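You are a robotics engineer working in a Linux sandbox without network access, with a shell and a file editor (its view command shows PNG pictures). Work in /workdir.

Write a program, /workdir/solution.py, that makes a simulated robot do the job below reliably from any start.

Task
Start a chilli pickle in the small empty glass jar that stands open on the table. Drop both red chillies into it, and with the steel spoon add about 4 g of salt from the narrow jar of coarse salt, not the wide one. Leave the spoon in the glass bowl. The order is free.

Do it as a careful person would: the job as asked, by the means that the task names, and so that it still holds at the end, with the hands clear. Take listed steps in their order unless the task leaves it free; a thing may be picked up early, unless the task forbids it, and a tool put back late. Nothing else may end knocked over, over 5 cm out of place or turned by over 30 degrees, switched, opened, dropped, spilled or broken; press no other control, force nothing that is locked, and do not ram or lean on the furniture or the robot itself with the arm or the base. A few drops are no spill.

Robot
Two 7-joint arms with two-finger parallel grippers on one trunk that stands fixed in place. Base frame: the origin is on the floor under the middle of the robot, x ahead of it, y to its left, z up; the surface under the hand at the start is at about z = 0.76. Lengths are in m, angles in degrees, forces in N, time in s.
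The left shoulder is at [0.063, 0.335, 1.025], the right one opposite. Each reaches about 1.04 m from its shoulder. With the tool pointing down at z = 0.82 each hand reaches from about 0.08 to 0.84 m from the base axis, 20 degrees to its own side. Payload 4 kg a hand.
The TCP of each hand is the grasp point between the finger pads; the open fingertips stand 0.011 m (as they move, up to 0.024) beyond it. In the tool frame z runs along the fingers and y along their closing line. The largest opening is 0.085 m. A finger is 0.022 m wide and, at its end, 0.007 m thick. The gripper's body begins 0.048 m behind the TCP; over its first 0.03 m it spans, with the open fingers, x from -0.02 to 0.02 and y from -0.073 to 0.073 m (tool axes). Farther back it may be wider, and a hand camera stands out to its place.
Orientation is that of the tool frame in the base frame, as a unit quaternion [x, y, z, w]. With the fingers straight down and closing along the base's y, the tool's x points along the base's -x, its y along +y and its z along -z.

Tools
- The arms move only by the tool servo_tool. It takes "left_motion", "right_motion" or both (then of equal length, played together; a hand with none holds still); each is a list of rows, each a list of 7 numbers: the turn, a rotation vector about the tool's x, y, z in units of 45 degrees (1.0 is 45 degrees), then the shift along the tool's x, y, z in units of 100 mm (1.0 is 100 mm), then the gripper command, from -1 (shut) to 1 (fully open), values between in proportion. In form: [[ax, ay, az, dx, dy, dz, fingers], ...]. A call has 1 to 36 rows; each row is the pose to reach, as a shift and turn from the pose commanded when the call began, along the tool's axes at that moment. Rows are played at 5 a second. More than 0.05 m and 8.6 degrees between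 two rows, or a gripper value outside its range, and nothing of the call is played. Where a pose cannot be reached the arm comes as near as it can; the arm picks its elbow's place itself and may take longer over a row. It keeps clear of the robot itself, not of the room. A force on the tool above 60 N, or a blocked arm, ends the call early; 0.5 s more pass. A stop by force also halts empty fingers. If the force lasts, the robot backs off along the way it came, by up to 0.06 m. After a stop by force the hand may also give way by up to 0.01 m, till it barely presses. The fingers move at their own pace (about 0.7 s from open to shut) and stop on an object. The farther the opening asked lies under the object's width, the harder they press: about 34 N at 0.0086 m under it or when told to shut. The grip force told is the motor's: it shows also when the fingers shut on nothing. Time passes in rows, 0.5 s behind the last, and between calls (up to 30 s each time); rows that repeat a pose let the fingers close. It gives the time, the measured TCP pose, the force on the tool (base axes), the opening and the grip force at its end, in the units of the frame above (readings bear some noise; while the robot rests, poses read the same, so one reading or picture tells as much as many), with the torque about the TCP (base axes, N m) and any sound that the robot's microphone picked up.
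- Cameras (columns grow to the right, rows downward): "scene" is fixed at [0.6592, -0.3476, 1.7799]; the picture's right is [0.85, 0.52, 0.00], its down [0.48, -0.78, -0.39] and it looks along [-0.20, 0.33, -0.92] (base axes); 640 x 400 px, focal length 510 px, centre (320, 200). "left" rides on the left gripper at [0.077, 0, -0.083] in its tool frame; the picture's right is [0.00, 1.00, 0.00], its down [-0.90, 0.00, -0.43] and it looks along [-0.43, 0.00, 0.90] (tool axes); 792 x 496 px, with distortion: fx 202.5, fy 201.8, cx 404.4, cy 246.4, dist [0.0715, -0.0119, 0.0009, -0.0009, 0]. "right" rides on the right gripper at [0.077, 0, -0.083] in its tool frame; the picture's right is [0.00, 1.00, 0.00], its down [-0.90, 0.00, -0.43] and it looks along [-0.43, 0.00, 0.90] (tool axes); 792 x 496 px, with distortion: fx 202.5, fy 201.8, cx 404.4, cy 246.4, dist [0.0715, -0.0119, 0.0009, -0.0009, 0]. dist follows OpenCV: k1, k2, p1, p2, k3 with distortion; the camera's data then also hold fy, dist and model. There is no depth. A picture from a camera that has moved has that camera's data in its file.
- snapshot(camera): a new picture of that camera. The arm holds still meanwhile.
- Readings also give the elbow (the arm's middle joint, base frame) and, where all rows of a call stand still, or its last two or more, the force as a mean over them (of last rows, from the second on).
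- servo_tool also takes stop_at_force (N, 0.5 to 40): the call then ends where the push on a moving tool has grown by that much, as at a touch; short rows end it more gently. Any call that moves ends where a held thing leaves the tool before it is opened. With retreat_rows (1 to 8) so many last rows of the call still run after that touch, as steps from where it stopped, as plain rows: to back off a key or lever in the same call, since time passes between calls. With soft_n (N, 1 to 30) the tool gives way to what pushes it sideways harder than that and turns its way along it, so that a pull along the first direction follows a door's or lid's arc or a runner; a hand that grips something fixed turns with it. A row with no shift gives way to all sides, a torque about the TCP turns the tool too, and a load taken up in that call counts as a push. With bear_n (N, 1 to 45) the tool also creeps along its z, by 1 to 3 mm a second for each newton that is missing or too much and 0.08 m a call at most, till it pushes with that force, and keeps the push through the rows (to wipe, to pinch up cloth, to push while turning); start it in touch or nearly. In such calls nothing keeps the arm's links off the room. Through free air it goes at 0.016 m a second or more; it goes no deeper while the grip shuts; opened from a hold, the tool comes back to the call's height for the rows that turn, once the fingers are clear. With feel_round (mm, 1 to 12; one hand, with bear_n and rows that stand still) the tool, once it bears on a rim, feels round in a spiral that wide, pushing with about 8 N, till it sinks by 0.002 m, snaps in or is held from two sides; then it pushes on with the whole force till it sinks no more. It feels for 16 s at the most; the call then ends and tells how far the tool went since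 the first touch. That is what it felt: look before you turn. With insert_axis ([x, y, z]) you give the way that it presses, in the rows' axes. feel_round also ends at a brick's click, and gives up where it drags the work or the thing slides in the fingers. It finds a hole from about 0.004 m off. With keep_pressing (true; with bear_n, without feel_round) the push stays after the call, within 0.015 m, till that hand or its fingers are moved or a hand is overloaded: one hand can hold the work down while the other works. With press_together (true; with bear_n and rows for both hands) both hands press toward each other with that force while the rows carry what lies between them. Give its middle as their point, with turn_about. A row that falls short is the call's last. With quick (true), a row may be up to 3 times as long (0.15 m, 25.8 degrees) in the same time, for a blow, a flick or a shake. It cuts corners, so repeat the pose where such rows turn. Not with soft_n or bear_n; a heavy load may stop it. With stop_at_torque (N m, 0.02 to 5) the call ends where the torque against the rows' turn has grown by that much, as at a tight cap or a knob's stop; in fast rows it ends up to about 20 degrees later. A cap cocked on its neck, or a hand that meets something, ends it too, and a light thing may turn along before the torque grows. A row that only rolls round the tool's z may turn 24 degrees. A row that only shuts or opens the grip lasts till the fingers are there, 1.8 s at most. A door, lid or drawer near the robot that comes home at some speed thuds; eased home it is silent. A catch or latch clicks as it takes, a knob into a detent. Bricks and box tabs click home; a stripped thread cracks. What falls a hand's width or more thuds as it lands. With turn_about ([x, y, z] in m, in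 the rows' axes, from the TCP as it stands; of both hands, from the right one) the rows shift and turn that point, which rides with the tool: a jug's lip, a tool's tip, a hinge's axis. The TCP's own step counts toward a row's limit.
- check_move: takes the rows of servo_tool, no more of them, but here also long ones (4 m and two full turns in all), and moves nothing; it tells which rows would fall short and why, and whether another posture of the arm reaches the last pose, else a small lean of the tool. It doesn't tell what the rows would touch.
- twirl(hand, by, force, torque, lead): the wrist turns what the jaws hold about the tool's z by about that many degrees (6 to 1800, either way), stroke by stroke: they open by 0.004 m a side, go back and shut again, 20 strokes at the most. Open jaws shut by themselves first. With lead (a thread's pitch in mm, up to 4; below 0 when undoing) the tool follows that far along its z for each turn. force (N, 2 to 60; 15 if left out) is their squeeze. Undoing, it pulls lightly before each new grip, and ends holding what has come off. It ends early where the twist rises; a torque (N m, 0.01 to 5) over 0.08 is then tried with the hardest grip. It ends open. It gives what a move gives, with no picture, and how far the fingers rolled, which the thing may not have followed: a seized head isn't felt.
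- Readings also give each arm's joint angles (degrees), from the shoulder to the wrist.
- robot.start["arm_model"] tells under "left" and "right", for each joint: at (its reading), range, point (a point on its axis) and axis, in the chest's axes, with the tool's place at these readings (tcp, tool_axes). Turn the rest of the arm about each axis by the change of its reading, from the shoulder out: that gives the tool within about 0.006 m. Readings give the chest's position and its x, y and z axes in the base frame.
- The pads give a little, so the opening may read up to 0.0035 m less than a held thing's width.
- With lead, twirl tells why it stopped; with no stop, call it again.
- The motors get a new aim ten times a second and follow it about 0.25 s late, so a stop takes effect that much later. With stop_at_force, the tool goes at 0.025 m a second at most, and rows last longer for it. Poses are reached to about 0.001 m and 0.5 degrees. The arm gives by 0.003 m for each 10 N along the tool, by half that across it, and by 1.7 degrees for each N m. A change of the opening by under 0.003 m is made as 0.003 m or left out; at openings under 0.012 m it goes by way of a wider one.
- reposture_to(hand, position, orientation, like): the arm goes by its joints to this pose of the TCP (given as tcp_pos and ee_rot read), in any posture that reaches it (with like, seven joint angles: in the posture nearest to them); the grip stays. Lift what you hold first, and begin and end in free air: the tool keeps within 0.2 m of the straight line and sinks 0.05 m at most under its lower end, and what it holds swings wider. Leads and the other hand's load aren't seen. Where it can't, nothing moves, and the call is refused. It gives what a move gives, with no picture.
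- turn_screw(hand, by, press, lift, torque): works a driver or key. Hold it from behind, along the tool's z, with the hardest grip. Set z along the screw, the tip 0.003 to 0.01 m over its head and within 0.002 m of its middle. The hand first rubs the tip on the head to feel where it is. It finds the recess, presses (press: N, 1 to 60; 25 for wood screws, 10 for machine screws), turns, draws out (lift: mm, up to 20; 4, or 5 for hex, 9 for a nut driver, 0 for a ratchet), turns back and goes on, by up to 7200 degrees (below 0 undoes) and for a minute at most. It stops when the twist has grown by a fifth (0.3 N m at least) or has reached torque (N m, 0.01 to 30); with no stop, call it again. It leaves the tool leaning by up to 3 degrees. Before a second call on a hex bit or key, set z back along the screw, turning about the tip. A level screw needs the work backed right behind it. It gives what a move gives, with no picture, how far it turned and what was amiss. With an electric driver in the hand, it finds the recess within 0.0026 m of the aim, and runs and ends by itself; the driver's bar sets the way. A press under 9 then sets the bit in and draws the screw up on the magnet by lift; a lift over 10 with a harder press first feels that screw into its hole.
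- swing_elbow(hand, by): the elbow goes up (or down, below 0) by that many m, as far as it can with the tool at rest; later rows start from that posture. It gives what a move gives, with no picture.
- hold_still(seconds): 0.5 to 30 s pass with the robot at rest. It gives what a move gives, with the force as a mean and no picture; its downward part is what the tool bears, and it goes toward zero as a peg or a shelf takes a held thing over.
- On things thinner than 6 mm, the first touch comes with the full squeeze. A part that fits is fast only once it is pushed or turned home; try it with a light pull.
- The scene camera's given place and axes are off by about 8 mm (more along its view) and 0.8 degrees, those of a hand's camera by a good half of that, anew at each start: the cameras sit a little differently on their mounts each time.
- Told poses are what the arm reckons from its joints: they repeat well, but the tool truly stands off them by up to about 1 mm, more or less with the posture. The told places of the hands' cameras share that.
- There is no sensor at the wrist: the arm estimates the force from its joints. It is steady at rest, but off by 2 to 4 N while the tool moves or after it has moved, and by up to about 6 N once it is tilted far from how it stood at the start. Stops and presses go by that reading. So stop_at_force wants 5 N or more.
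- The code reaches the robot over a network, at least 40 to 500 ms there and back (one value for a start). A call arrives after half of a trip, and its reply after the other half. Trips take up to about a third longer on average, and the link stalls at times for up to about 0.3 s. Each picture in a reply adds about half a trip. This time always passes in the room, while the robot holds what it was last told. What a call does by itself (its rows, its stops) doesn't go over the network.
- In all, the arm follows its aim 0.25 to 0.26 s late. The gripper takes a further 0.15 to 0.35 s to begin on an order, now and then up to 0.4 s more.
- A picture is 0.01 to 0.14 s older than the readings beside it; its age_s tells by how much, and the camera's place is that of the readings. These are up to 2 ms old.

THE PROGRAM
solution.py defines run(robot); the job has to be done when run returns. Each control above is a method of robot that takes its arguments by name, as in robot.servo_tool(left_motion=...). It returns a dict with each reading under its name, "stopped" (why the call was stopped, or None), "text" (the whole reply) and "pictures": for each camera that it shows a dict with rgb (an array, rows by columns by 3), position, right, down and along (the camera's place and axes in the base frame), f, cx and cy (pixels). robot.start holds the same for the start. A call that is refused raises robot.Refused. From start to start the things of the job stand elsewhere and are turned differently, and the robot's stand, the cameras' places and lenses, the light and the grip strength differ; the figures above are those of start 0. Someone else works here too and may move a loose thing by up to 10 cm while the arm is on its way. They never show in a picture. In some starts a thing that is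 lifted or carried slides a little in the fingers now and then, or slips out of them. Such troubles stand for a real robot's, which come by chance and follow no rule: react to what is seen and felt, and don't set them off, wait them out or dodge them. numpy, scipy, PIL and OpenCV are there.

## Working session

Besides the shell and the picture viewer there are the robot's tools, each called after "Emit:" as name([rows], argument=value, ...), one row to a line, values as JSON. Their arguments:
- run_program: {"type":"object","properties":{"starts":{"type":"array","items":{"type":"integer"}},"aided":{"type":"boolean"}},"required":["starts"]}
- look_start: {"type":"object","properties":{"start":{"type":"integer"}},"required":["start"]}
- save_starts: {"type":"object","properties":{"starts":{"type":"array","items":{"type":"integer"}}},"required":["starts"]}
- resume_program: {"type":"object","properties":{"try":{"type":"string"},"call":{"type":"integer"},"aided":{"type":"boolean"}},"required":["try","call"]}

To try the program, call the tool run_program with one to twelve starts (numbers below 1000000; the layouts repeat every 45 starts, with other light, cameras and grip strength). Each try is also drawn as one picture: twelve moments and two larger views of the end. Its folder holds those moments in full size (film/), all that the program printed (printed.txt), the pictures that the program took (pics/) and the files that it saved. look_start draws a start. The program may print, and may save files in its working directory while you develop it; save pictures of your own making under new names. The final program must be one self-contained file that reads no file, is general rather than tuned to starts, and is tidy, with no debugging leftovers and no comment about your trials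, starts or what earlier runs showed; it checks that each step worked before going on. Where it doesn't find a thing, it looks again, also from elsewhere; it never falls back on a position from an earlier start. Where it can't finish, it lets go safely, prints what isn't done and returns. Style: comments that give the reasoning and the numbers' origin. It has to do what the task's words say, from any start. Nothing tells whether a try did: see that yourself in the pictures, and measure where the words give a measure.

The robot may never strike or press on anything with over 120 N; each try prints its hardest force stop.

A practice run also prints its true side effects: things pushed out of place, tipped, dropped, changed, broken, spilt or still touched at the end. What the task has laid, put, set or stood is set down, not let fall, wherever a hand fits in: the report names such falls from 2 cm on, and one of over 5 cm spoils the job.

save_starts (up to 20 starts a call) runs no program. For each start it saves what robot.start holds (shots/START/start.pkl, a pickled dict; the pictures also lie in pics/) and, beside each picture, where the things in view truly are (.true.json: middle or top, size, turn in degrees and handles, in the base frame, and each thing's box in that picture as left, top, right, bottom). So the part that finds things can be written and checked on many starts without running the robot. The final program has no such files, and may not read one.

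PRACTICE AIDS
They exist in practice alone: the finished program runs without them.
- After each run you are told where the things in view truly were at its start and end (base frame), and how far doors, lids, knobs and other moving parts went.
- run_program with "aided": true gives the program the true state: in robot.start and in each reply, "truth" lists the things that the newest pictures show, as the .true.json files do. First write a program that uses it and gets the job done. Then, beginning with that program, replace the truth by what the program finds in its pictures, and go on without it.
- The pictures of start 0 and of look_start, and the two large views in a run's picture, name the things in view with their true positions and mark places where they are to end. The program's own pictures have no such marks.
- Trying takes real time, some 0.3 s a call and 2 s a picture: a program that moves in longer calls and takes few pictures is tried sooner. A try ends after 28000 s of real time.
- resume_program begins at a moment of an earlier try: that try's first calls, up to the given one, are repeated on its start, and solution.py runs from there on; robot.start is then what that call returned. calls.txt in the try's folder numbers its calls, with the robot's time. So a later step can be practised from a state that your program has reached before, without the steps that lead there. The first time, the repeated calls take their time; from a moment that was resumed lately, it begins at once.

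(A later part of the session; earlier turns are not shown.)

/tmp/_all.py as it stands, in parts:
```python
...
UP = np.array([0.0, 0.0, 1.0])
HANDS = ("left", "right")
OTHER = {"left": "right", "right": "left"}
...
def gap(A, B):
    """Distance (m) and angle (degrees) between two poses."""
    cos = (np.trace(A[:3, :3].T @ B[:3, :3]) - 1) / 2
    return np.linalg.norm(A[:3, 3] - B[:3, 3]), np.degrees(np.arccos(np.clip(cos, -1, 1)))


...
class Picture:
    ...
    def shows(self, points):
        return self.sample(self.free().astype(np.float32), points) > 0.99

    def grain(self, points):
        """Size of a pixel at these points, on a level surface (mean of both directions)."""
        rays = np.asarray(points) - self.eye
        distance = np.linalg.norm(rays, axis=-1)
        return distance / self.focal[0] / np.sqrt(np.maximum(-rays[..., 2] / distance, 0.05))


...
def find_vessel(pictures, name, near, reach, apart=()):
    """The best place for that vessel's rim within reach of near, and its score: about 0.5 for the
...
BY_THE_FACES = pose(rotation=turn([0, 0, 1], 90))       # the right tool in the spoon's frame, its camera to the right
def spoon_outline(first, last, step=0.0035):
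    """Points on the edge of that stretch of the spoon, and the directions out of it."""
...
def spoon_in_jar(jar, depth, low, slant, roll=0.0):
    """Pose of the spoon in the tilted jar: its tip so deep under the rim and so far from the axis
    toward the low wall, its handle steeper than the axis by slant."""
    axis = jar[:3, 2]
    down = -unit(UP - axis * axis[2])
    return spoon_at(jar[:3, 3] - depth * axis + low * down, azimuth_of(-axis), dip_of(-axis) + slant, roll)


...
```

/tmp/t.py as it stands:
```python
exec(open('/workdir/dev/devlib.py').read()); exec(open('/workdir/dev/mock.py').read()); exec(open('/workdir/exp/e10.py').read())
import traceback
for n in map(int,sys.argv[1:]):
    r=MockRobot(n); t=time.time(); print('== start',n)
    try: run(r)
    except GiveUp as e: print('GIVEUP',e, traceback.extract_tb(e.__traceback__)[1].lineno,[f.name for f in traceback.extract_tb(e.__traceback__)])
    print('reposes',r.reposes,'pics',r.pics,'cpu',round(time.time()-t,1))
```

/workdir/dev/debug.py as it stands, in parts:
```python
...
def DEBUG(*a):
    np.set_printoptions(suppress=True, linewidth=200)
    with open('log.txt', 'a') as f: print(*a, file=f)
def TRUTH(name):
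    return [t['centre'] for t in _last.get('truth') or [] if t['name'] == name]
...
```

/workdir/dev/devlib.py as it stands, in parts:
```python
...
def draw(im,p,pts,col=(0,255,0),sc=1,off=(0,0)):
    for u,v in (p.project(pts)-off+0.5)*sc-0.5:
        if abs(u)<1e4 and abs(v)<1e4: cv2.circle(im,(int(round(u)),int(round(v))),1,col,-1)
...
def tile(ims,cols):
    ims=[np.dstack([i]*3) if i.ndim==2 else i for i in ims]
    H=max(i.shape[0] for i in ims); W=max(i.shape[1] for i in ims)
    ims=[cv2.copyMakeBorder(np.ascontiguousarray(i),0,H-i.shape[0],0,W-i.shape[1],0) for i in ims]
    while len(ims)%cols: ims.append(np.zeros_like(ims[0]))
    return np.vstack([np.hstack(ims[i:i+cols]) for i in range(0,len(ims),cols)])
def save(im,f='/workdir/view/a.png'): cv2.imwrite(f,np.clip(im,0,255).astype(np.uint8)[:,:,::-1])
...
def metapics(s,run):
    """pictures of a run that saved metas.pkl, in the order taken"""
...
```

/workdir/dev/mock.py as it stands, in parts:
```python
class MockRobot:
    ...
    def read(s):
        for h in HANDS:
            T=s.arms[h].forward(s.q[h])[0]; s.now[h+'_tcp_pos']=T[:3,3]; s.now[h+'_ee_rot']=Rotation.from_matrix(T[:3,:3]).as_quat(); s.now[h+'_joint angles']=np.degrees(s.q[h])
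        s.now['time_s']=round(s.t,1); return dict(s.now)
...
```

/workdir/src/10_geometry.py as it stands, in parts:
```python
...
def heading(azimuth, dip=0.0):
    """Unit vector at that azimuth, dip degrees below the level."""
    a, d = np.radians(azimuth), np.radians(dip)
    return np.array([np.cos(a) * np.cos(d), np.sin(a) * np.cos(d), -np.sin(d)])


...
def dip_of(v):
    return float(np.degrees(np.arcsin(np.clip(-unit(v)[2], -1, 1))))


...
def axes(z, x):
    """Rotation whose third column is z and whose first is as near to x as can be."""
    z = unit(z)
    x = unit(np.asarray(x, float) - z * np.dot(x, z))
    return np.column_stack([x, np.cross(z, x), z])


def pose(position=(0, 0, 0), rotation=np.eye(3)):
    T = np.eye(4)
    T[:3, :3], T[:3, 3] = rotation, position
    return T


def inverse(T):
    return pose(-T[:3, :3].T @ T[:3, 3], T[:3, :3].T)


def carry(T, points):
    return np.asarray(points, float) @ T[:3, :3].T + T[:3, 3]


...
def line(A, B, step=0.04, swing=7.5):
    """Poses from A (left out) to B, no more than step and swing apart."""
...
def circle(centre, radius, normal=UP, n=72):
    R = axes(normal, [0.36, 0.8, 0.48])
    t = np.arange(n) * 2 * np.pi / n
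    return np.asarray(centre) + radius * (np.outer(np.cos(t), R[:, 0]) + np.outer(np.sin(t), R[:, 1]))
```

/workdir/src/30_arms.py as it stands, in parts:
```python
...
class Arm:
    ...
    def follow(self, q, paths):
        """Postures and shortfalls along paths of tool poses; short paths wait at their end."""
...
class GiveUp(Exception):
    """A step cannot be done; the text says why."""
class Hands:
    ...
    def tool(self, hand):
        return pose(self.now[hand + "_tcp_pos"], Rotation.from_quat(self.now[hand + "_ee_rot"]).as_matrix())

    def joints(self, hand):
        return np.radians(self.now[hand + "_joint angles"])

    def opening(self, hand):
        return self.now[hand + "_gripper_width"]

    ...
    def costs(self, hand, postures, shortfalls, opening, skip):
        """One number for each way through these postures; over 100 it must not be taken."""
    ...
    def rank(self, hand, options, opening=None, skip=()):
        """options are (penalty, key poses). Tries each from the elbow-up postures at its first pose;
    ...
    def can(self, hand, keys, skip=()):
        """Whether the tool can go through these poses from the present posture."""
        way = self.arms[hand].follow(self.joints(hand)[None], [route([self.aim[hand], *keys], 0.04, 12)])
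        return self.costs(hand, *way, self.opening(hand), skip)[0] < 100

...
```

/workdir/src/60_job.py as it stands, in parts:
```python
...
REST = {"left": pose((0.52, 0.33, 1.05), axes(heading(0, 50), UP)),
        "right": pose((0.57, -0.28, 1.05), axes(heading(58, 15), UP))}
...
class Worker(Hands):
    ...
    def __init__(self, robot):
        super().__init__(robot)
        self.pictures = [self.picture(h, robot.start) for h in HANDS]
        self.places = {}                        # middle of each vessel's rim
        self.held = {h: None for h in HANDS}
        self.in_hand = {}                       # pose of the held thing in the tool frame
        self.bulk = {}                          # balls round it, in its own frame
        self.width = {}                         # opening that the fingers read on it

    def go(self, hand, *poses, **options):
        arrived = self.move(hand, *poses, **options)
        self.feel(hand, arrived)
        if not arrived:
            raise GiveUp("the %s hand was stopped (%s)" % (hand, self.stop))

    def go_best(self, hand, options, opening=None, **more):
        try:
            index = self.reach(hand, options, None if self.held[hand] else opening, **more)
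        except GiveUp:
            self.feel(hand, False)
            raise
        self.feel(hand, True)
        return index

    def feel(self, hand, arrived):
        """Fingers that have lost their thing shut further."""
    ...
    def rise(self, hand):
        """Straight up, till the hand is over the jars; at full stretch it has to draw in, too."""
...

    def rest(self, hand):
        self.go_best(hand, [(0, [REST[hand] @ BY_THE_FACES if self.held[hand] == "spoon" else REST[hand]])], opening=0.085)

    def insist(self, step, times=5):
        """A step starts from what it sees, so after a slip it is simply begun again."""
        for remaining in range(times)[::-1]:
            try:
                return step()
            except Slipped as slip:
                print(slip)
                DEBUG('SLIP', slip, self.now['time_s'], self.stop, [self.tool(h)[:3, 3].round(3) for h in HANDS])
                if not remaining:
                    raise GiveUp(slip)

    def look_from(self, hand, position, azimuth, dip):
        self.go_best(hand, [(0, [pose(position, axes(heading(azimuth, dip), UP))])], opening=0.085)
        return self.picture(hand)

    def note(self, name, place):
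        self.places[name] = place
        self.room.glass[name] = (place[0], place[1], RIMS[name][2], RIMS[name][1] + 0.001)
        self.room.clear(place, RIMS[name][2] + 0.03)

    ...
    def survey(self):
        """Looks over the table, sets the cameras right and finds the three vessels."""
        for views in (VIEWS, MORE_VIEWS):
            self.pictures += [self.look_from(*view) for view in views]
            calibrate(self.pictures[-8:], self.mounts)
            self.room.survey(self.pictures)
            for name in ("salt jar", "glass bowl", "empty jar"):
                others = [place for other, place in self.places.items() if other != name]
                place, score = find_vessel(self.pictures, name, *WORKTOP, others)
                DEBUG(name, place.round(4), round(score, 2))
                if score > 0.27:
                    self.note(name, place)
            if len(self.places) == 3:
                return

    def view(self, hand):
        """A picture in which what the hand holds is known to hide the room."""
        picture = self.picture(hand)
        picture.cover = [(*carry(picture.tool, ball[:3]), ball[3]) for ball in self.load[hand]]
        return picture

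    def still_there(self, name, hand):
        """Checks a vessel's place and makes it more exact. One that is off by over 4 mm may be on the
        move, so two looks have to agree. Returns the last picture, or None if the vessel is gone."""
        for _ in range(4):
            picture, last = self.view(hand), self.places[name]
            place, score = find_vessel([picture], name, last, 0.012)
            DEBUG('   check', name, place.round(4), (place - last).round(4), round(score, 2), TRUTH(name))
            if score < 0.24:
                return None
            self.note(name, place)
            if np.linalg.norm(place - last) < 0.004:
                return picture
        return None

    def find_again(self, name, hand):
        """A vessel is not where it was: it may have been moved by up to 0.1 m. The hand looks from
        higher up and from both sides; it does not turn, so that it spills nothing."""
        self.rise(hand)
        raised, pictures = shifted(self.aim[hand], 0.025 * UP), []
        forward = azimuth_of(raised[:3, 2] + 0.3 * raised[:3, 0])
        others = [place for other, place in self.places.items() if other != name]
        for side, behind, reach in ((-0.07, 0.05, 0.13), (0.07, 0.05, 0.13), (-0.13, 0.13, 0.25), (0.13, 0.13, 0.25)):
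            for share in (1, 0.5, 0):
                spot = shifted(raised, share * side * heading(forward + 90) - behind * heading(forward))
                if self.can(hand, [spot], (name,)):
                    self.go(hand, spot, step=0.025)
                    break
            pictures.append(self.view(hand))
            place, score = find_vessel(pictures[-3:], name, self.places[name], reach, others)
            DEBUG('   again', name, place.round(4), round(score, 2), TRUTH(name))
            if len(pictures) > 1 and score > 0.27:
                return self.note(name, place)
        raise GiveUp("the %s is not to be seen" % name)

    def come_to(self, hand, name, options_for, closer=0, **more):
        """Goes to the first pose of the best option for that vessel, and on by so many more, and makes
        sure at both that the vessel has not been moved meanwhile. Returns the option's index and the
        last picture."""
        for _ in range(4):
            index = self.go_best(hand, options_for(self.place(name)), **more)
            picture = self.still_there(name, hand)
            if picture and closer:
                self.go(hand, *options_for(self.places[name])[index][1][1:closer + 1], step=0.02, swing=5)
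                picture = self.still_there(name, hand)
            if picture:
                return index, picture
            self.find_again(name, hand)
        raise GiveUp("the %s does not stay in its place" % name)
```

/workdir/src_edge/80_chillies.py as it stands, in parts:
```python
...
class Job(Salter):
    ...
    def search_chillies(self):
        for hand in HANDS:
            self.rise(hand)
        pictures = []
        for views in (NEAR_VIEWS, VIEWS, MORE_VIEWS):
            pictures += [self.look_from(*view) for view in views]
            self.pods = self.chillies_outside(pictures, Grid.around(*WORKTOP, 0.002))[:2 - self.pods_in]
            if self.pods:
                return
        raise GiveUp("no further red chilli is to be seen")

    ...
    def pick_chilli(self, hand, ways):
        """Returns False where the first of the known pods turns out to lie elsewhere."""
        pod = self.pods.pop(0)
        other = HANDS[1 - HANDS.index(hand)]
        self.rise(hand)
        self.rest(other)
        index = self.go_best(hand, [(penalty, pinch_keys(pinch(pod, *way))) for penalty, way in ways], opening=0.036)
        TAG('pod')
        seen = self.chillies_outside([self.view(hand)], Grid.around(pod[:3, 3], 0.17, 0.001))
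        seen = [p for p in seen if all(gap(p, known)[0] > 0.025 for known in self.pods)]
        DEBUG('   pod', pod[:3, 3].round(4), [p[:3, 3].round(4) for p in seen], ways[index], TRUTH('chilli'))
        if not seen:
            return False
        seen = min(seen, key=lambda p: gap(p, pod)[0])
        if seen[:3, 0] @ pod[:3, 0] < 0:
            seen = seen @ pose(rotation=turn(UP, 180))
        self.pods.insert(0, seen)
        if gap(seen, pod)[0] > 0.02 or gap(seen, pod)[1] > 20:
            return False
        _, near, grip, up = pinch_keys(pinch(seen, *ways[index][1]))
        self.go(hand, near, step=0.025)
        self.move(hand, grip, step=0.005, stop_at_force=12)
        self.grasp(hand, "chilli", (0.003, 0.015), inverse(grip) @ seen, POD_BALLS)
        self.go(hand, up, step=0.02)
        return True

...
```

```bash
cd /workdir && sed -n 230,460p src/70_salt.py; cat dev/mock.py dev/t.py dev/debug.py exp/none.py
```

```text
        """To the place and the turn that it had. It is lowered till the table takes it: the last 8 mm
        by feel, or the last 90 where it may hang lower in the hand than it did."""
        if self.station:
            self.move_jar(UPRIGHT)
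            self.station = None
            self.go_best("left", [(0, [self.holding("left", shifted(self.home, 0.15 * UP))])], steady=True)
        sure = self.see_held_jar()
        self.go("left", self.holding("left", shifted(self.home, 0.09 * UP)), step=0.025)
        if sure:
            self.go("left", self.holding("left", shifted(self.home, 0.025 * UP)), step=0.025)
            self.see_held_jar()
            self.go("left", self.holding("left", shifted(self.home, 0.006 * UP)), step=0.008)
        self.move("left", self.holding("left", shifted(self.home, -0.002 * UP)), step=0.002 if sure else 0.004, stop_at_force=8)
        DEBUG('   set down', sure, self.now['stopped'], (self.tool('left') @ self.in_hand['left'])[:3, 3] - self.home[:3, 3], self.now['left_contact_force'])
        self.release("left", 0.085)
        self.note("salt jar", self.home[:3, 3])
        here = self.aim["left"]
        self.go("left", back(here, 0.055), shifted(back(here, 0.095), 0.065 * UP), step=0.02)
        self.still_there("salt jar", "left")

    # -- scooping

    def station_at(self, x, y, more):
        """Poses of the jar at a place for scooping: upright, tilted but drawn back, and in two steps
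        pushed over the spoon. It tilts toward the right hand."""
        middle = np.array([x, y, 1.01])
        forward = azimuth_of(middle - self.arms["left"].shoulder) + more
        upright = pose(middle + 0.06 * UP, axes(UP, heading(forward)))
        tilted = swung(upright, middle, heading(forward), JAR_TILT)
        tilted = swung(tilted, middle, tilted[:3, 2], -JAR_ROLL)
        away = 0.13 * heading(forward + 90)
        return shifted(upright, away), shifted(tilted, away), back(tilted, 0.055), tilted

    def in_jar(self, jar, *keys):
        return [self.holding("right", spoon_in_jar(jar, *key)) for key in keys]

    def scoop_keys(self, jar, depth):
        """The tip slides along the low wall, 4 mm over the glass, and rises out of the heap."""
        return self.in_jar(jar, (0.045, 0.016, 15), (0.058, 0.0295, 15), (depth, 0.0295, 15),
                           (depth - 0.002, 0.012, 0), (0.068, -0.004, -10), SHOW)

    def shed_keys(self, jar, roll):
        return self.in_jar(jar, (0.068, 0, -5), (0.068, 0, -5, -roll), (0.068, 0, -5), SHOW)

    def work_keys(self, jar):
        return self.in_jar(jar, SHOW) + self.scoop_keys(jar, 0.08) + self.shed_keys(jar, 60)

    def go_to_station(self):
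        """The place where both arms move most freely, and that leaves the pickle jar clear."""
        stations = [self.station_at(*at) for at in itertools.product((0.54, 0.62, 0.70), (0.08, 0.16, 0.24), (-15, 0, 15))]
        target = self.places["empty jar"]
        costs = np.array([50.0 * max(0, 0.2 - np.linalg.norm((jars[1][:3, 3] - target)[:2])) for jars in stations])
        for hand, options in (("left", [[self.holding("left", jar) for jar in jars] for jars in stations]),
                              ("right", [self.work_keys(jars[-1]) for jars in stations])):
            paths = [route([self.aim[hand]] + keys, 0.04, 12) for keys in options]
            postures = self.arms[hand].follow(np.tile(self.joints(hand), (len(paths), 1)), paths)
            costs += self.costs(hand, *postures, self.opening(hand), HANDS)
        DEBUG('   stations', np.sort(costs)[:6].round(1), stations[np.argmin(costs)][-1][:3, 3].round(2), round(azimuth_of(stations[np.argmin(costs)][0][:3, 0])))
        if costs.min() >= 100:
            raise GiveUp("the two hands have no place to work together")
        self.station = stations[np.argmin(costs)]
        self.go("left", *[self.holding("left", jar) for jar in self.station[:2]], swing=6)

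    def bring_spoon(self):
        """The spoon waits where the jar's mouth will come. Returns whether it still lies well in the hand."""
        keys = self.work_keys(self.station[-1])
        if not self.can("right", keys):
            self.go_best("right", [(0, [REST["right"] @ BY_THE_FACES] + keys)])
        self.go("right", keys[0])
        self.raise_elbow("right")
        if not self.see_held_spoon():
            return False
        self.go("right", *self.in_jar(self.station[-1], SHOW))
        return True

    def weigh_by_eye(self, heaped):
        picture = self.picture("left")
        seen, fit = fit_held_spoon(picture, self.tool("right"), self.in_hand["right"], close=True)
        if fit > 0.22:
            self.hold("right", seen)
        grams = salt_on_spoon(picture, self.tool("right") @ self.in_hand["right"], heaped)
        DEBUG('   LOAD', heaped, round(grams, 2), self.now['time_s'])
        return grams

    def fill_spoon(self, least, most):
        """Scoops deeper while there is too little, and tips some back while there is too much. A spoon
        rolled by 42 degrees keeps about 3 g, at 54 next to nothing. Returns the grams on it."""
        jar, aim = self.station[-1], (least + most) / 2 if most < 2 else 0.85 * most
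        self.move_jar(OVER_SPOON)
        load, roll = self.weigh_by_eye(False), 0
        for remaining in range(10)[::-1]:
            if load < least and remaining > 1:
                depth = float(np.clip(self.heap + (aim - load / 2) / GRAMS_PER_DEPTH, 0.061, 0.081))
                keys = self.scoop_keys(jar, depth)
                way = route([self.aim["right"]] + keys[:2], 0.012, 6) + route(keys[1:5], 0.006, 5) + line(*keys[4:], 0.012)
                if not self.play("right", way):
                    self.feel("right", False)
                    self.go("right", *keys[3:], step=0.006, swing=5)
                before, load, roll = load, self.weigh_by_eye(True), 0
                self.heap = depth - (load - before / 2) / GRAMS_PER_DEPTH + 0.001 * (load < before + 0.1)
                DEBUG('   scooped', round(depth, 4), 'heap', round(self.heap, 4))
            elif load > most:
                roll = max(roll + 3, np.interp(aim, (0.4, 1.5, 3.0, 4.0), (51, 47, 42, 38))) if remaining else 70
                self.go("right", *self.shed_keys(jar, roll), step=0.017, swing=7.5)
                load = self.weigh_by_eye(False)
                DEBUG('   shed', roll)
            else:
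                break
        self.feel("right", True)
        self.move_jar(DRAWN_BACK)
        return load

    # -- into the pickle jar

    def dump_options(self, rim):
        """The spoon comes level to the side of the mouth, then over it, tips its point down to the height
        of the rim and rolls over. It keeps 12 mm from the glass, more than a grain, so none can jam there.
        Rows: the tip's place ahead of, left of and over the mouth's middle; dip; share of the roll."""
        found = []
        toward = azimuth_of(rim - self.arms["right"].shoulder)
        for more, steep, roll in itertools.product(range(-15, 76, 15), (48, 36), (-80,)):
            rise = 0.0004 * (48 - steep)
            rows = ((0.06, 0.03, 0.11, 5, 0), (0.004, 0, 0.022, 15, 0), (0.005, 0, 0.009, 25, 0), (0.005, 0, rise - 0.002, steep, 0),
                    (0.010, 0, rise, steep, 0.5), (0.012, 0, rise + 0.001, steep, 1), (0.008, 0, 0.035, steep, 1))
            level = axes(UP, heading(toward + more))
            keys = [spoon_at(rim + level @ place, toward + more, dip, share * roll) for *place, dip, share in rows]
            found.append((abs(more - 40) / 25 + (48 - steep) / 3, [self.holding("right", key) for key in keys]))
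        return found

    def empty_spoon(self):
        index, picture = self.come_to("right", "empty jar", self.dump_options, closer=1, skip=("empty jar",),
                                      steady=True, step=0.025, swing=5)
        # Salt on the spoon makes it seem higher than it is, so only a sinking is believed.
        before = self.in_hand["right"]
        self.see_held_spoon(picture)
        if carry(self.in_hand["right"], SPOON_TIP)[0] > carry(before, SPOON_TIP)[0] - 0.003:
            self.hold("right", before)
        keys = self.dump_options(self.places["empty jar"])[index][1]
        way = route([self.aim["right"]] + keys[2:-1], 0.008, 7) + [keys[-2]] + line(*keys[-2:], 0.02)
        self.feel("right", self.play("right", way))

    def top_views(self, rim):
        """Poses from which the right camera sees the jar's whole floor through its mouth, past the fingers."""
        toward = azimuth_of(rim - self.arms["right"].shoulder)
        mount = inverse(self.pictures[1].tool) @ self.pictures[1].place()
        found = []
        for more, (dip, roll), side, z in itertools.product(range(-30, 61, 15), ((33, 62), (42, 70)), (-1, 1), (1.0, 1.04, 1.09)):
            R = axes(heading(toward + more, dip), UP) @ turn([0, 0, 1], side * roll)
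            eye = np.array([*rim[:2], z]) - 0.012 * heading(toward + more)
            found.append((abs(more - 20) / 30 + (z - 1) * 60, [pose(eye - R @ mount[:3, 3], R)]))
        return found

    def count_salt(self):
        """Grams in the pickle jar, or None where the camera cannot be brought over it. From more than
        22 mm off its axis the neck hides part of the floor."""
        for _ in range(2):
            try:
                self.go_best("right", self.top_views(self.places["empty jar"]), steady=True)
            except GiveUp:
                return None
            TAG('count')
            picture = self.view("right")
            place, score = find_vessel([picture], "empty jar", self.places["empty jar"], 0.04)
            DEBUG('   top view', place.round(4), round(score, 2), TRUTH('empty jar'))
            if score < 0.35:
                self.find_again("empty jar", "right")
                continue
            self.note("empty jar", place)
            if np.linalg.norm((picture.eye - place)[:2]) < 0.022:
                return salt_in_jar(picture, place)
        return None

    def add_salt(self):
        """Salt can't be taken out again, and the amount on the spoon is known less well than that in the
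        jar. So the first spoonful is a little short, and smaller ones make up for what is counted."""
        self.place("empty jar"), self.place("salt jar")
        for _ in range(9):
            missing = SALT_WANTED - self.salt
            if missing < 0.35:
                return
            if not self.held["right"]:
                if self.held["left"]:
                    self.put_salt_jar_back()
                    self.rest("left")
                self.take_spoon()
                self.see_held_spoon()
            if not self.held["left"]:
                self.take_salt_jar()
            if not self.station and self.jar_sits_well():
                self.go_to_station()
            if not (self.station and self.jar_sits_well()):
                self.rest("right")
                self.put_salt_jar_back()
            elif not self.bring_spoon():
                self.rest("right")
                self.put_salt_jar_back()
                self.rest("left")
                self.lay_spoon_down()
            else:
                load = self.fill_spoon(0.6 * missing if missing > 2.5 else max(missing - 0.3, 0.15), 0.88 * missing + 0.35)
                self.empty_spoon()
                before, self.salt = self.salt, self.salt + load
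                counted = self.count_salt()
                if counted is not None:
                    # Glare or a hidden corner can spoil a count, so it may only correct the estimate so far.
                    self.salt = float(np.clip(counted, before + 0.55 * load - 0.3, before + 1.45 * load + 0.3))
                DEBUG('   SALT load %.2f counted %s total %.2f' % (load, counted, self.salt), self.now['time_s'])
        raise GiveUp("only about %.1f g are in the jar" % self.salt)

    def return_salt_jar(self):
        if self.held["left"] == "salt jar":
            if self.station:
                self.move_jar(DRAWN_BACK)
            self.rise("right")
            self.rest("right")
            self.put_salt_jar_back()
        self.rise("left")
        self.rest("left")

    def return_spoon(self):
        if self.held["right"] == "spoon":
            self.see_held_spoon()
            self.lay_spoon_down()
        if self.spoon is None:
            self.look_for_spoon()
class MockRobot:
    """kinematics only; pictures come from a survey run, perception is patched by mockjob()"""
    class Refused(Exception): pass
    def __init__(s,n):
        s.start=pickle.load(open(f'/workdir/shots/{n}/start.pkl','rb')); s.now=dict(s.start); s.t=0; s.n=n
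        s.arms={h:Arm(s.start,h) for h in HANDS}; s.q={h:np.radians(s.start[h+'_joint angles']) for h in HANDS}
        s.cmd={h:s.arms[h].forward(s.q[h])[0] for h in HANDS}; s.log=[]; s.block={h:0 for h in HANDS}; s.reposes=0; s.pics=0; s.now['stopped']=None
    def read(s):
        for h in HANDS:
            T=s.arms[h].forward(s.q[h])[0]; s.now[h+'_tcp_pos']=T[:3,3]; s.now[h+'_ee_rot']=Rotation.from_matrix(T[:3,:3]).as_quat(); s.now[h+'_joint angles']=np.degrees(s.q[h])
        s.now['time_s']=round(s.t,1); return dict(s.now)
    def snapshot(s,camera):
        s.t+=.4; s.pics+=1; d=dict(s.start['pictures'][camera]); C=s.arms[camera].forward(s.q[camera])[0]@CAM
        d.update(position=C[:3,3],right=C[:3,0],down=C[:3,1],along=C[:3,2]); return dict(pictures={camera:d},text='')
    def hold_still(s,seconds): s.t+=seconds; return s.read()
    def servo_tool(s,**k):
        for h in HANDS:
            if h+'_motion' in k:
                rows=k[h+'_motion']; assert 1<=len(rows)<=36
                P=[s.cmd[h]@pose(np.array(r[3:6])*.1,Rotation.from_rotvec(np.array(r[:3])*np.pi/4).as_matrix()) for r in rows]
                for A,B in zip([s.cmd[h]]+P,P):
                    d,a=gap(A,B); assert d<=0.05 and a<=8.6,(d,a)
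                qs,e=s.arms[h].follow(s.q[h][None],[route([s.cmd[h]]+P,0.02,4)]); s.q[h]=qs[0,-1]; s.cmd[h]=P[-1]
                if e.max()>0.003: print('   MOCK short',h,e.max(),np.degrees(s.q[h]).round()); s.cmd[h]=s.arms[h].forward(s.q[h])[0]
                s.now[h+'_gripper_width']=max(s.block[h],(rows[-1][6]+1)*0.0425); s.t+=len(rows)*.2+.9
        return s.read()
    def reposture_to(s,hand,position,orientation,like):
        T=pose(position,Rotation.from_quat(orientation).as_matrix()); q=s.arms[hand].approach(np.radians(like)[None],T[None],10)[0][0]
        s.t+=1+np.degrees(abs(q-s.q[hand]).max())/20; s.q[hand]=q; s.cmd[hand]=T; s.reposes+=1; return s.read()
def _swing(s,hand,by):
    u=s.arms[hand].upright([s.cmd[hand]]); s.q[hand]=u[0 if s.q[hand][5]>0 else 1]; s.t+=3; return s.read()
MockRobot.swing_elbow=_swing
def _survey(self):
    n=self.robot.n
    for v in VIEWS: self.look_from(*v)
    real=glob.glob(f'/workdir/dev/cache_*_{n}.pkl')
    self.room.heights[:]=TABLE; P=self.room.grid.points(0)[...,:2]; T=truth(n)
    for t in T:
        if t['name'] not in RIMS and t['name'] not in('spoon','chilli') and t['foot_top_z'][1]>0.775 and max(t['size'][:2])<0.3:
            m=np.linalg.norm(P-t['centre'][:2],axis=-1)<min(t['size'][:2])/2+0.01; self.room.heights[m]=np.maximum(self.room.heights[m],min(0.885,t['foot_top_z'][1]+0.015))
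    b=tfind(n,'glass bowl')[0]; R=turn(UP,b['yaw']+90); bc=np.array(b['centre'])
    for off,r,top in(((.192,.287),.068,.885),((-.148,.007),.045,.82),((-.098,.247),.08,.80),((.07,.27),.04,.83)):
        self.room.heights[np.linalg.norm(P-(bc+R@[*off,0])[:2],axis=-1)<r]=top
    if real: self.room.survey(survey(n,sorted(real)[-1].split('_')[-2]))
    for name in RIMS: self.note(name,np.array([*tfind(n,name)[0]['centre'][:2],RIMS[name][1]]))
    self.robot.spoon=leaning(self.places['glass bowl'],np.array([[b['yaw']+90+6.7,6.5,.0585,24.4,0]]))[0]
    self.room.cloth=self.room.heights==TABLE
    self.robot.pods=[pose([*t['centre'][:2],TABLE+POD_RADIUS],axes(UP,heading(t['yaw']+90))) for t in tfind(n,'chilli')[:2]]
    self.robot.salt=0
def _grasp(self,hand,name,widths,in_hand,balls):
    self.robot.block[hand]=sum(widths)/2; _g(self,hand,name,widths,in_hand,balls)
    if name=='chilli':
        P=self.robot.pods; P.pop(int(np.argmin([gap(p,self.tool(hand))[0] for p in P])))
def _release(self,hand,opening):
    T=self.tool(hand)@self.in_hand[hand]
    if self.held[hand]=='spoon': self.robot.spoon=T
    if self.held[hand]=='chilli' and T[2,3]<0.8: self.robot.pods.append(T)
    self.robot.block[hand]=0; _r(self,hand,opening)
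_g,_r=Job.grasp,Job.release
Job.survey=_survey; Job.grasp=_grasp; Job.release=_release
Job.still_there=lambda s,n,h:s.view(h)
TAG=lambda t:None; TRUTH=lambda n:[]
fit_held_spoon=lambda *a,**k:(None,0)
find_leaning_spoon=lambda p,b:(ROBOT.spoon,1)
find_chillies=lambda p,g:[x.copy() for x in ROBOT.pods if np.all((g.cell(x[:3,3])>0)&(g.cell(x[:3,3])<g.shape))]
find_vessel=lambda p,n,near,*a:(near,1)
fit_held_jar=lambda p,g:(g,1)
def salt_on_spoon(p,s,heaped): return (3.3 if ROBOT.salt==0 else 0.7) if heaped else 0
def salt_in_jar(p,r): ROBOT.salt+=3.3 if ROBOT.salt==0 else 0.7; return ROBOT.salt
def red_in_jar(p,r): ROBOT.red=getattr(ROBOT,'red',0)+0.0003; return ROBOT.red
import sys
exec(open('/workdir/dev/devlib.py').read()); exec(open('/workdir/dev/mock.py').read()); exec(open(sys.argv[1]).read())
import traceback
if os.environ.get('Q'): DEBUG=lambda *a:print(*a) if a[0]=='STEP' and os.environ['Q']=='2' else None
if os.environ.get('V'):
    _p=Hands.play
    def _play(self,hand,path,*a,**k):
        r=_p(self,hand,path,*a,**k); T=self.tool(hand)
        print('     play',hand,len(path),T[:3,3].round(2),round(azimuth_of(T[:3,2])),round(dip_of(T[:3,2])),np.degrees(self.joints(hand)).round().astype(int).tolist(),[f.name for f in traceback.extract_stack()][2:5]); return r
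    Hands.play=_play
for n in map(int,sys.argv[2:]):
    r=ROBOT=MockRobot(n); t=time.time(); print('== start',n)
    try: run(r)
    except GiveUp as e: print('GIVEUP',e, traceback.extract_tb(e.__traceback__)[1].lineno,[f.name for f in traceback.extract_tb(e.__traceback__)])
    print('t',r.t.__round__(),'reposes',r.reposes,'pics',r.pics,'cpu',round(time.time()-t,1))

import pickle as _pickle
_last = {}
def DEBUG(*a):
    np.set_printoptions(suppress=True, linewidth=200)
    with open('log.txt', 'a') as f: print(*a, file=f)
def TRUTH(name):
    return [t['centre'] for t in _last.get('truth') or [] if t['name'] == name]
def _picture(self, camera, reply=None, _plain=Hands.picture):
    import sys
    reply = reply or self.robot.snapshot(camera=camera)
    p = _plain(self, camera, reply); _last['truth'] = reply.get('truth'); n = _last['n'] = _last.get('n', -1) + 1
    chain = []; f = sys._getframe(1)
    while f and len(chain) < 4: chain.append(f.f_code.co_name); f = f.f_back
    meta = dict(name=camera, told=p.told, mount=p.mount.copy(), opening=p.opening, tools={h: self.tool(h) for h in HANDS}, in_hand=dict(getattr(self, 'in_hand', {})),
                load=dict(self.load), places=dict(getattr(self, 'places', {})), truth=_last['truth'], chain=chain, tag=_last.pop('tag', ''), time=self.now['time_s'])
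    _last.setdefault('metas', []).append(meta)
    with open('metas.pkl', 'wb') as f: _pickle.dump(_last['metas'], f)
    DEBUG('      pic', n, camera, self.now['time_s'], meta['tag'], chain[:3])
    return p
Hands.picture = _picture
def TAG(t): _last['tag'] = t
class _Logged:
    def __init__(s, robot, hands): s.r, s.h, s.start, s.Refused = robot, hands, robot.start, robot.Refused
    def __getattr__(s, name):
        def call(**k):
            import sys
            r = getattr(s.r, name)(**k)
            if name != 'snapshot':
                hs = [h for h in HANDS if h + '_motion' in k or k.get('hand') == h] or HANDS
                chain = []; f = sys._getframe(1)
                while f and len(chain) < 6: chain.append(f.f_code.co_name); f = f.f_back
                with open('moves.txt', 'a') as f:
                    print(r['time_s'], name, [c for c in chain if c not in ('play', 'move', 'go')][:3], *[(h, len(k.get(h + '_motion', [])), r[h + '_tcp_pos'], np.round(r[h + '_joint angles']).astype(int).tolist(), r[h + '_gripper_width'], r[h + '_contact_force']) for h in hs],
                          r['stopped'], [l for l in r['text'].split('\n') if not l.startswith(('left_', 'right_', 'time_s', 'chest', 'truth'))], file=f)
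            return r
        return call
def _init(self, robot, _plain=Hands.__init__): _plain(self, _Logged(robot, self))
Hands.__init__ = _init
```

```bash
cd /workdir && python3 - <<'EOF'
import re
p='src/60_job.py'; s=open(p).read()
def rep(a,b):
    global s
    assert s.count(a)==1,(s.count(a),a)
    s=s.replace(a,b)
rep('''    def go_best(self, hand, options, opening=None, **more):
        try:
            index = self.reach(hand, options, None if self.held[hand] else opening, **more)
        except GiveUp:
            self.feel(hand, False)
            raise
        self.feel(hand, True)
        return index
''','''    def go_best(self, hand, options, opening=None, make_room=True, **more):
        """Where there is no way, the other hand may be what bars it."""
        try:
            index = self.reach(hand, options, None if self.held[hand] else opening, **more)
        except GiveUp as reason:
            DEBUG('   BARRED', hand, reason, self.stop)
            self.feel(hand, False)
            if not make_room or gap(self.aim[OTHER[hand]], REST[OTHER[hand]])[0] < 0.01:
                raise
            self.rest(OTHER[hand], make_room=False)
            return self.go_best(hand, options, opening, False, **more)
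        self.feel(hand, True)
        return index
''')
rep('''    def rest(self, hand):
        self.go_best(hand, [(0, [REST[hand] @ BY_THE_FACES if self.held[hand] == "spoon" else REST[hand]])], opening=0.085)

    def insist(self, step, times=5):
        """A step starts from what it sees, so after a slip it is simply begun again."""
        for remaining in range(times)[::-1]:
            try:
                return step()
            except Slipped as slip:
                print(slip)
                DEBUG('SLIP', slip, self.now['time_s'], self.stop, [self.tool(h)[:3, 3].round(3) for h in HANDS])
                if not remaining:
                    raise GiveUp(slip)

    def look_from(self, hand, position, azimuth, dip):
        self.go_best(hand, [(0, [pose(position, axes(heading(azimuth, dip), UP))])], opening=0.085)
        return self.picture(hand)
''','''    def rest(self, hand, make_room=True):
        """Aside and high up. A hand that would spill salt on the way stays where it is."""
        if self.held[hand] != "salt jar" and not (self.held[hand] == "spoon" and self.on_spoon):
            self.rise(hand)
            self.go_best(hand, [(0, [REST[hand] @ BY_THE_FACES if self.held[hand] == "spoon" else REST[hand]])], 0.085, make_room)

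    def insist(self, step):
        """A step starts from what it sees and holds, so after a mishap it is simply begun again:
        up to eight times after a slip, twice after anything else."""
        patience = 8
        while True:
            try:
                return step()
            except (Slipped, GiveUp, self.robot.Refused) as mishap:
                DEBUG('MISHAP', mishap, self.now['time_s'], self.stop, [self.tool(h)[:3, 3].round(3) for h in HANDS])
                patience -= 1 if isinstance(mishap, Slipped) else 3
                if patience < 0:
                    raise GiveUp(mishap)
                print("Trying again: %s." % mishap)

    def look_from(self, views):
        """Pictures from those of the views that a free hand can get to."""
        pictures = []
        for hand, position, azimuth, dip in views:
            options = [(100 * more, [pose(position + more * UP, axes(heading(azimuth, dip), UP))]) for more in (0, 0.05)]
            if not self.held[hand] and self.rank(hand, options, 0.085, HANDS):
                self.go_best(hand, options, opening=0.085)
                pictures.append(self.picture(hand))
        return pictures
''')
rep('''        self.width = {}                         # opening that the fingers read on it
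''','''        self.width = {}                         # opening that the fingers read on it
        self.on_spoon = 0.0                     # grams of salt
''')
rep('''            self.pictures += [self.look_from(*view) for view in views]
''','''            self.pictures += self.look_from(views)
''')
rep('''        """Checks a vessel's place and makes it more exact. One that is off by over 4 mm may be on the
        move, so two looks have to agree. Returns the last picture, or None if the vessel is gone."""
        for _ in range(4):
            picture, last = self.view(hand), self.places[name]
            place, score = find_vessel([picture], name, last, 0.012)
            DEBUG('   check', name, place.round(4), (place - last).round(4), round(score, 2), TRUTH(name))
            if score < 0.24:
                return None
            self.note(name, place)
            if np.linalg.norm(place - last) < 0.004:
                return picture
        return None
''','''        """Checks a vessel's place and makes it more exact. One that is off by over 4 mm may be on the
        move, so two looks have to agree. The flatter the view, the less of the rim shows, and a ring just
        where it is expected needs less proof. Returns the last picture, or None if the vessel is gone."""
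        for _ in range(4):
            picture, last = self.view(hand), self.places[name]
            place, score = find_vessel([picture], name, last, 0.012)
            same = np.linalg.norm(place - last) < 0.004
            DEBUG('   check', name, place.round(4), (place - last).round(4), round(score, 2), 'dip', round(dip_of(last - picture.eye)), TRUTH(name))
            if score < np.interp(dip_of(last - picture.eye), (20, 45), (0.14, 0.26)) * (0.8 if same else 1):
                return None
            self.note(name, place)
            if same:
                return picture
        return None
''')
a=s.index('    def find_again'); b=s.index('    def come_to')
s=s[:a]+'''    def find_again(self, name, hand):
        """A vessel is not where it was: it may have been moved by up to 0.1 m. The hand goes to the spots
        that show that patch best, and does not turn, so that it spills nothing. One picture can mistake
        a ring at another height for the rim; two from 9 cm apart cannot."""
        self.rise(hand)
        last, picture = self.places[name], self.view(hand)
        others = [place for other, place in self.places.items() if other != name and other in self.room.glass]
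        offsets = np.arange(-0.36, 0.37, 0.04)
        spots = np.array([[last[0] + x, last[1] + y, z] for x in offsets for y in offsets for z in (0.98, 1.04, 1.10)])
        patch = np.vstack([circle(last, radius, n=12) for radius in (0.04, 0.09, 0.13)]) - (spots - picture.tool[:3, 3])[:, None]
        merit = np.mean(picture.shows(patch) * np.minimum(1, 0.0015 / picture.grain(patch)) ** 2, 1)
        merit -= 0.4 * np.linalg.norm(spots - picture.tool[:3, 3], axis=1)
        pictures = []
        for reach in (0.13, 0.13, 0.13, 0.22, 0.22):
            order = np.argsort(-merit)[:120]
            ways = [line(self.aim[hand], pose(spot, self.aim[hand][:3, :3]), 0.025) for spot in spots[order]]
            postures = self.arms[hand].follow(np.tile(self.joints(hand), (len(ways), 1)), ways)
            best = int(np.argmin(self.costs(hand, *postures, self.opening(hand), (name,)) / 100 - merit[order]))
            if self.can(hand, ways[best][-1:], (name,)):
                self.go(hand, ways[best][-1], step=0.025)
            merit[np.linalg.norm(spots - spots[order[best]], axis=1) < 0.09] = -1
            pictures = pictures[-2:] + [self.view(hand)]
            place, score = find_vessel(pictures, name, last, reach, others)
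            DEBUG('   again', name, place.round(4), round(score, 2), [round(find_vessel([p], name, place, 0.004)[1], 2) for p in pictures], TRUTH(name))
            if score > 0.22 and sum(find_vessel([p], name, place, 0.004)[1] > 0.2 for p in pictures) > 1:
                return self.note(name, place)
        raise GiveUp("the %s is not to be seen" % name)

'''+s[b:]
open(p,'w').write(s)

p='src/80_chillies.py'; s=open(p).read()
rep('''            pictures += [self.look_from(*view) for view in views]
''','''            pictures += self.look_from(views)
''')
rep('''        other = HANDS[1 - HANDS.index(hand)]
        self.rise(hand)
        self.rest(other)
''','''        self.rise(hand)
        self.rest(OTHER[hand])
''')
rep('''        for hand in HANDS:
            ways = list''','''        for hand in (h for h in HANDS if not self.held[h]):
            ways = list''')
open(p,'w').write(s)
EOF
cat exp/grip.py; sed -n 80,100p src/30_arms.py; cat dev/devlib.py
```

```text
def where(job, what, cam='right'):
    TAG(what); job.picture(cam); t = [t for t in _last.get('truth') or [] if t['name'] == 'spoon']
    S = job.tool('right') @ job.in_hand['right']
    DEBUG('IN HAND', what, job.now['time_s'], job.opening('right'), job.now['right_finger_force'], [((1000 * carry(inverse(S), x['centre'])).round(1), round(wrap(x['yaw'] - azimuth_of(S[:3, 2])), 1)) for x in t])
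def run(robot):
    job = Job(robot)
    job.look_around()
    job.see_held_spoon = lambda *a: True
    for k in range(3):
        try:
            job.insist(job.take_spoon)
            where(job, 'rest')
            T = job.aim['right']
            show = job.holding('right', spoon_at(np.array([0.64, 0.03, 1.0]), 75, 5))
            job.go('right', show)
            if k == 0:
                job.look_from('left', (0.60, 0.04, 1.07), -10, 45); where(job, 'show', 'left'); job.rest('left')
            where(job, 'carry')
            low = job.holding('right', spoon_at(np.array([0.64, 0.03, 0.96]), 75, 30))
            job.go('right', low, show, show @ pose(rotation=turn([0, 0, 1], -50)), show, step=0.012)
            where(job, 'carry')
            if k < 2:
                job.empty_spoon(); where(job, 'dumped')
                DEBUG('COUNT', job.count_salt()); where(job, 'counted')
            job.rest('right'); where(job, 'rest')
            job.lay_spoon_down()
            DEBUG('LAID', TRUTH('spoon'))
        except (GiveUp, Slipped) as e:
            DEBUG('FAILED', k, e); print(e)
            if job.held['right']: return
        stretched = np.maximum(0, 30 - np.degrees(q[..., 3])) / 20
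        return np.sum((np.maximum(0, 14 - room) / 8) ** 2, -1) + stretched ** 2 + (q[..., 2] / 1.3) ** 2

    def balls(self, q, opening, load):
        """The arm, the hand and its load as balls (x, y, z, radius). The hand's are measured from
        side views: fingers, knuckles, body, the camera, the boxes beside and behind it."""
        half = opening / 2
        hand = [(0, s * y, z, r) for s in (-1, 1) for y, z, r in
                ((half + 0.004, 0.005, 0.011), (half + 0.012, -0.02, 0.014), (0.03 + 0.55 * half, -0.055, 0.02))]
        hand += [(0, 0, -0.078, 0.028), (0, 0, -0.125, 0.039), (0, 0, -0.18, 0.038), (0, 0, -0.24, 0.041),
                 (0.082, 0, -0.097, 0.026), (-0.04, 0, -0.098, 0.022),
                 (0.065, 0.025, -0.152, 0.027), (0.065, -0.025, -0.152, 0.027)]
        hand = np.array(hand + list(load))
        T, points, _ = self.forward(q)
        centres = hand[:, :3] @ np.swapaxes(T[..., :3, :3], -1, -2) + T[..., None, :3, 3]
        shoulder, elbow, wrist = (points[..., i:i + 1, :] for i in (1, 3, 5))
        share = np.array([[0.25], [0.5], [0.75], [1.0]])
        centres = np.concatenate([centres, elbow + share * (wrist - elbow), shoulder + share * (elbow - shoulder)], -2)
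        radii = np.concatenate([hand[:, 3], [0.05, 0.05, 0.05, 0.056, 0.055, 0.055, 0.055, 0.062]])
        return np.concatenate([centres, np.broadcast_to(radii[:, None], centres.shape[:-1] + (1,))], -1)

import glob,json,os,sys,time,pickle
def loadsrc(upto='99'):
    src=''.join(open(f).read() for f in sorted(glob.glob('/workdir/src/*.py')) if os.path.basename(f)[:2]<=upto)
    open('/tmp/_all.py','w').write(src)
    return compile(src,'/tmp/_all.py','exec')
exec(loadsrc()); np.set_printoptions(suppress=True,linewidth=200); DEBUG=print
def new_mounts(): return {n:np.zeros(6) for n in('left','right','scene')}
def loadpic(f,mounts,opening=0.085):
    d=json.load(open(f[:-4]+'.json')); d['rgb']=cv2.imread(f)[:,:,::-1].copy(); n=f[:-4].split('_')[-1]
    p=Picture(d,mounts[n],n,None,opening); p.tool=p.told@inverse(CAM); p.file=f; return p
def draw(im,p,pts,col=(0,255,0),sc=1,off=(0,0)):
    for u,v in (p.project(pts)-off+0.5)*sc-0.5:
        if abs(u)<1e4 and abs(v)<1e4: cv2.circle(im,(int(round(u)),int(round(v))),1,col,-1)
def zoom(p,box,sc): 
    x0,y0,x1,y1=box; return cv2.resize(p.rgb[y0:y1,x0:x1],None,fx=sc,fy=sc,interpolation=cv2.INTER_CUBIC)
def tile(ims,cols):
    ims=[np.dstack([i]*3) if i.ndim==2 else i for i in ims]
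    H=max(i.shape[0] for i in ims); W=max(i.shape[1] for i in ims)
    ims=[cv2.copyMakeBorder(np.ascontiguousarray(i),0,H-i.shape[0],0,W-i.shape[1],0) for i in ims]
    while len(ims)%cols: ims.append(np.zeros_like(ims[0]))
    return np.vstack([np.hstack(ims[i:i+cols]) for i in range(0,len(ims),cols)])
def save(im,f='/workdir/view/a.png'): cv2.imwrite(f,np.clip(im,0,255).astype(np.uint8)[:,:,::-1])
def truth(s):
    th={}
    for c in ['scene','left','right']:
        for t in json.load(open(f'/workdir/shots/{s}/pics/000_{c}.true.json'))['things']:
            th.setdefault((t['name'],tuple(t['centre'])),t)
    return list(th.values())
def tfind(s,name): return [t for t in truth(s) if t['name']==name]
def survey(s,run='009'):
    f=f'/workdir/dev/cache_{run}_{s}.pkl'; m=new_mounts()
    pics=[loadpic(x,m) for x in sorted(glob.glob(f'/workdir/runs/{run}_start{s}/pics/*.png')) if 'scene' not in x][:6]
    if os.path.exists(f):
        for k,v in pickle.load(open(f,'rb')).items(): m[k][:]=v
    else:
        t=time.time(); n=calibrate(pics,m); print('cal',s,n,round(time.time()-t,1)); pickle.dump(m,open(f,'wb'))
    return pics
CAM=pose((0.077,0,-0.083),Rotation.from_matrix(np.column_stack([[0,1,0],[-.9026,0,-.4305],[-.4305,0,.9026]])).as_matrix())
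def runpics(s,run):
    P=survey(s,run); m={p.name:p.mount for p in P}; out={}
    for f in sorted(glob.glob(f'/workdir/runs/{run}_start{s}/pics/*.png')):
        if 'scene' in f: continue
        p=loadpic(f,m); p.tool=p.told@inverse(CAM); out[os.path.basename(f)[:3] if '000' not in os.path.basename(f) else p.name]=p
    return out
def metapics(s,run):
    """pictures of a run that saved metas.pkl, in the order taken"""
    d=f'/workdir/runs/{run}_start{s}'; M=pickle.load(open(d+'/metas.pkl','rb'))
    files=[f for f in sorted(glob.glob(d+'/pics/*.png')) if 'scene' not in f]; out=[]
    for k,m in enumerate(M):
        cand=[f for f in files if f.endswith(m['name']+'.png')]
        f=min(cand,key=lambda f:np.linalg.norm(np.array(json.load(open(f[:-4]+'.json'))['position'])-m['told'][:3,3])>1e-6); files.remove(f)
        p=loadpic(f,{m['name']:(m['mount'] if k>5 else [x for x in M if x['name']==m['name']][-1]['mount']).copy()},m['opening']); p.tool=m['tools'][m['name']]; p.m=m; p.tag=m['tag']; p.k=k; p.s=s; out.append(p)
    return out
```

```bash
cd /workdir && cat > /tmp/vis.py <<'EOF'
exec(open('/workdir/dev/devlib.py').read())
P=metapics(5,'015')
ps=[p for p in P if 'weigh_by_eye' in p.m['chain']]
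p=ps[0]; jar=p.tool@p.m['in_hand']['left']
print(carry(inverse(jar),p.eye))
ims=[]
for d,low,sl in ((0.018,0.006,-10),(0.003,0.006,-10),(-0.005,0.006,-10),(-0.012,0.006,-10),(-0.005,0.015,-10),(-0.037,0.006,-10)):
    S=spoon_in_jar(jar,d,low,sl); im=p.rgb.copy(); pts=carry(S,spoon_outline(0.05,1,0.002)[0]); draw(im,p,pts); ims.append(im)
save(tile(ims,2))
EOF
python3 /tmp/vis.py
```

```text
[-0.05155452 -0.00082017  0.03481623]
```

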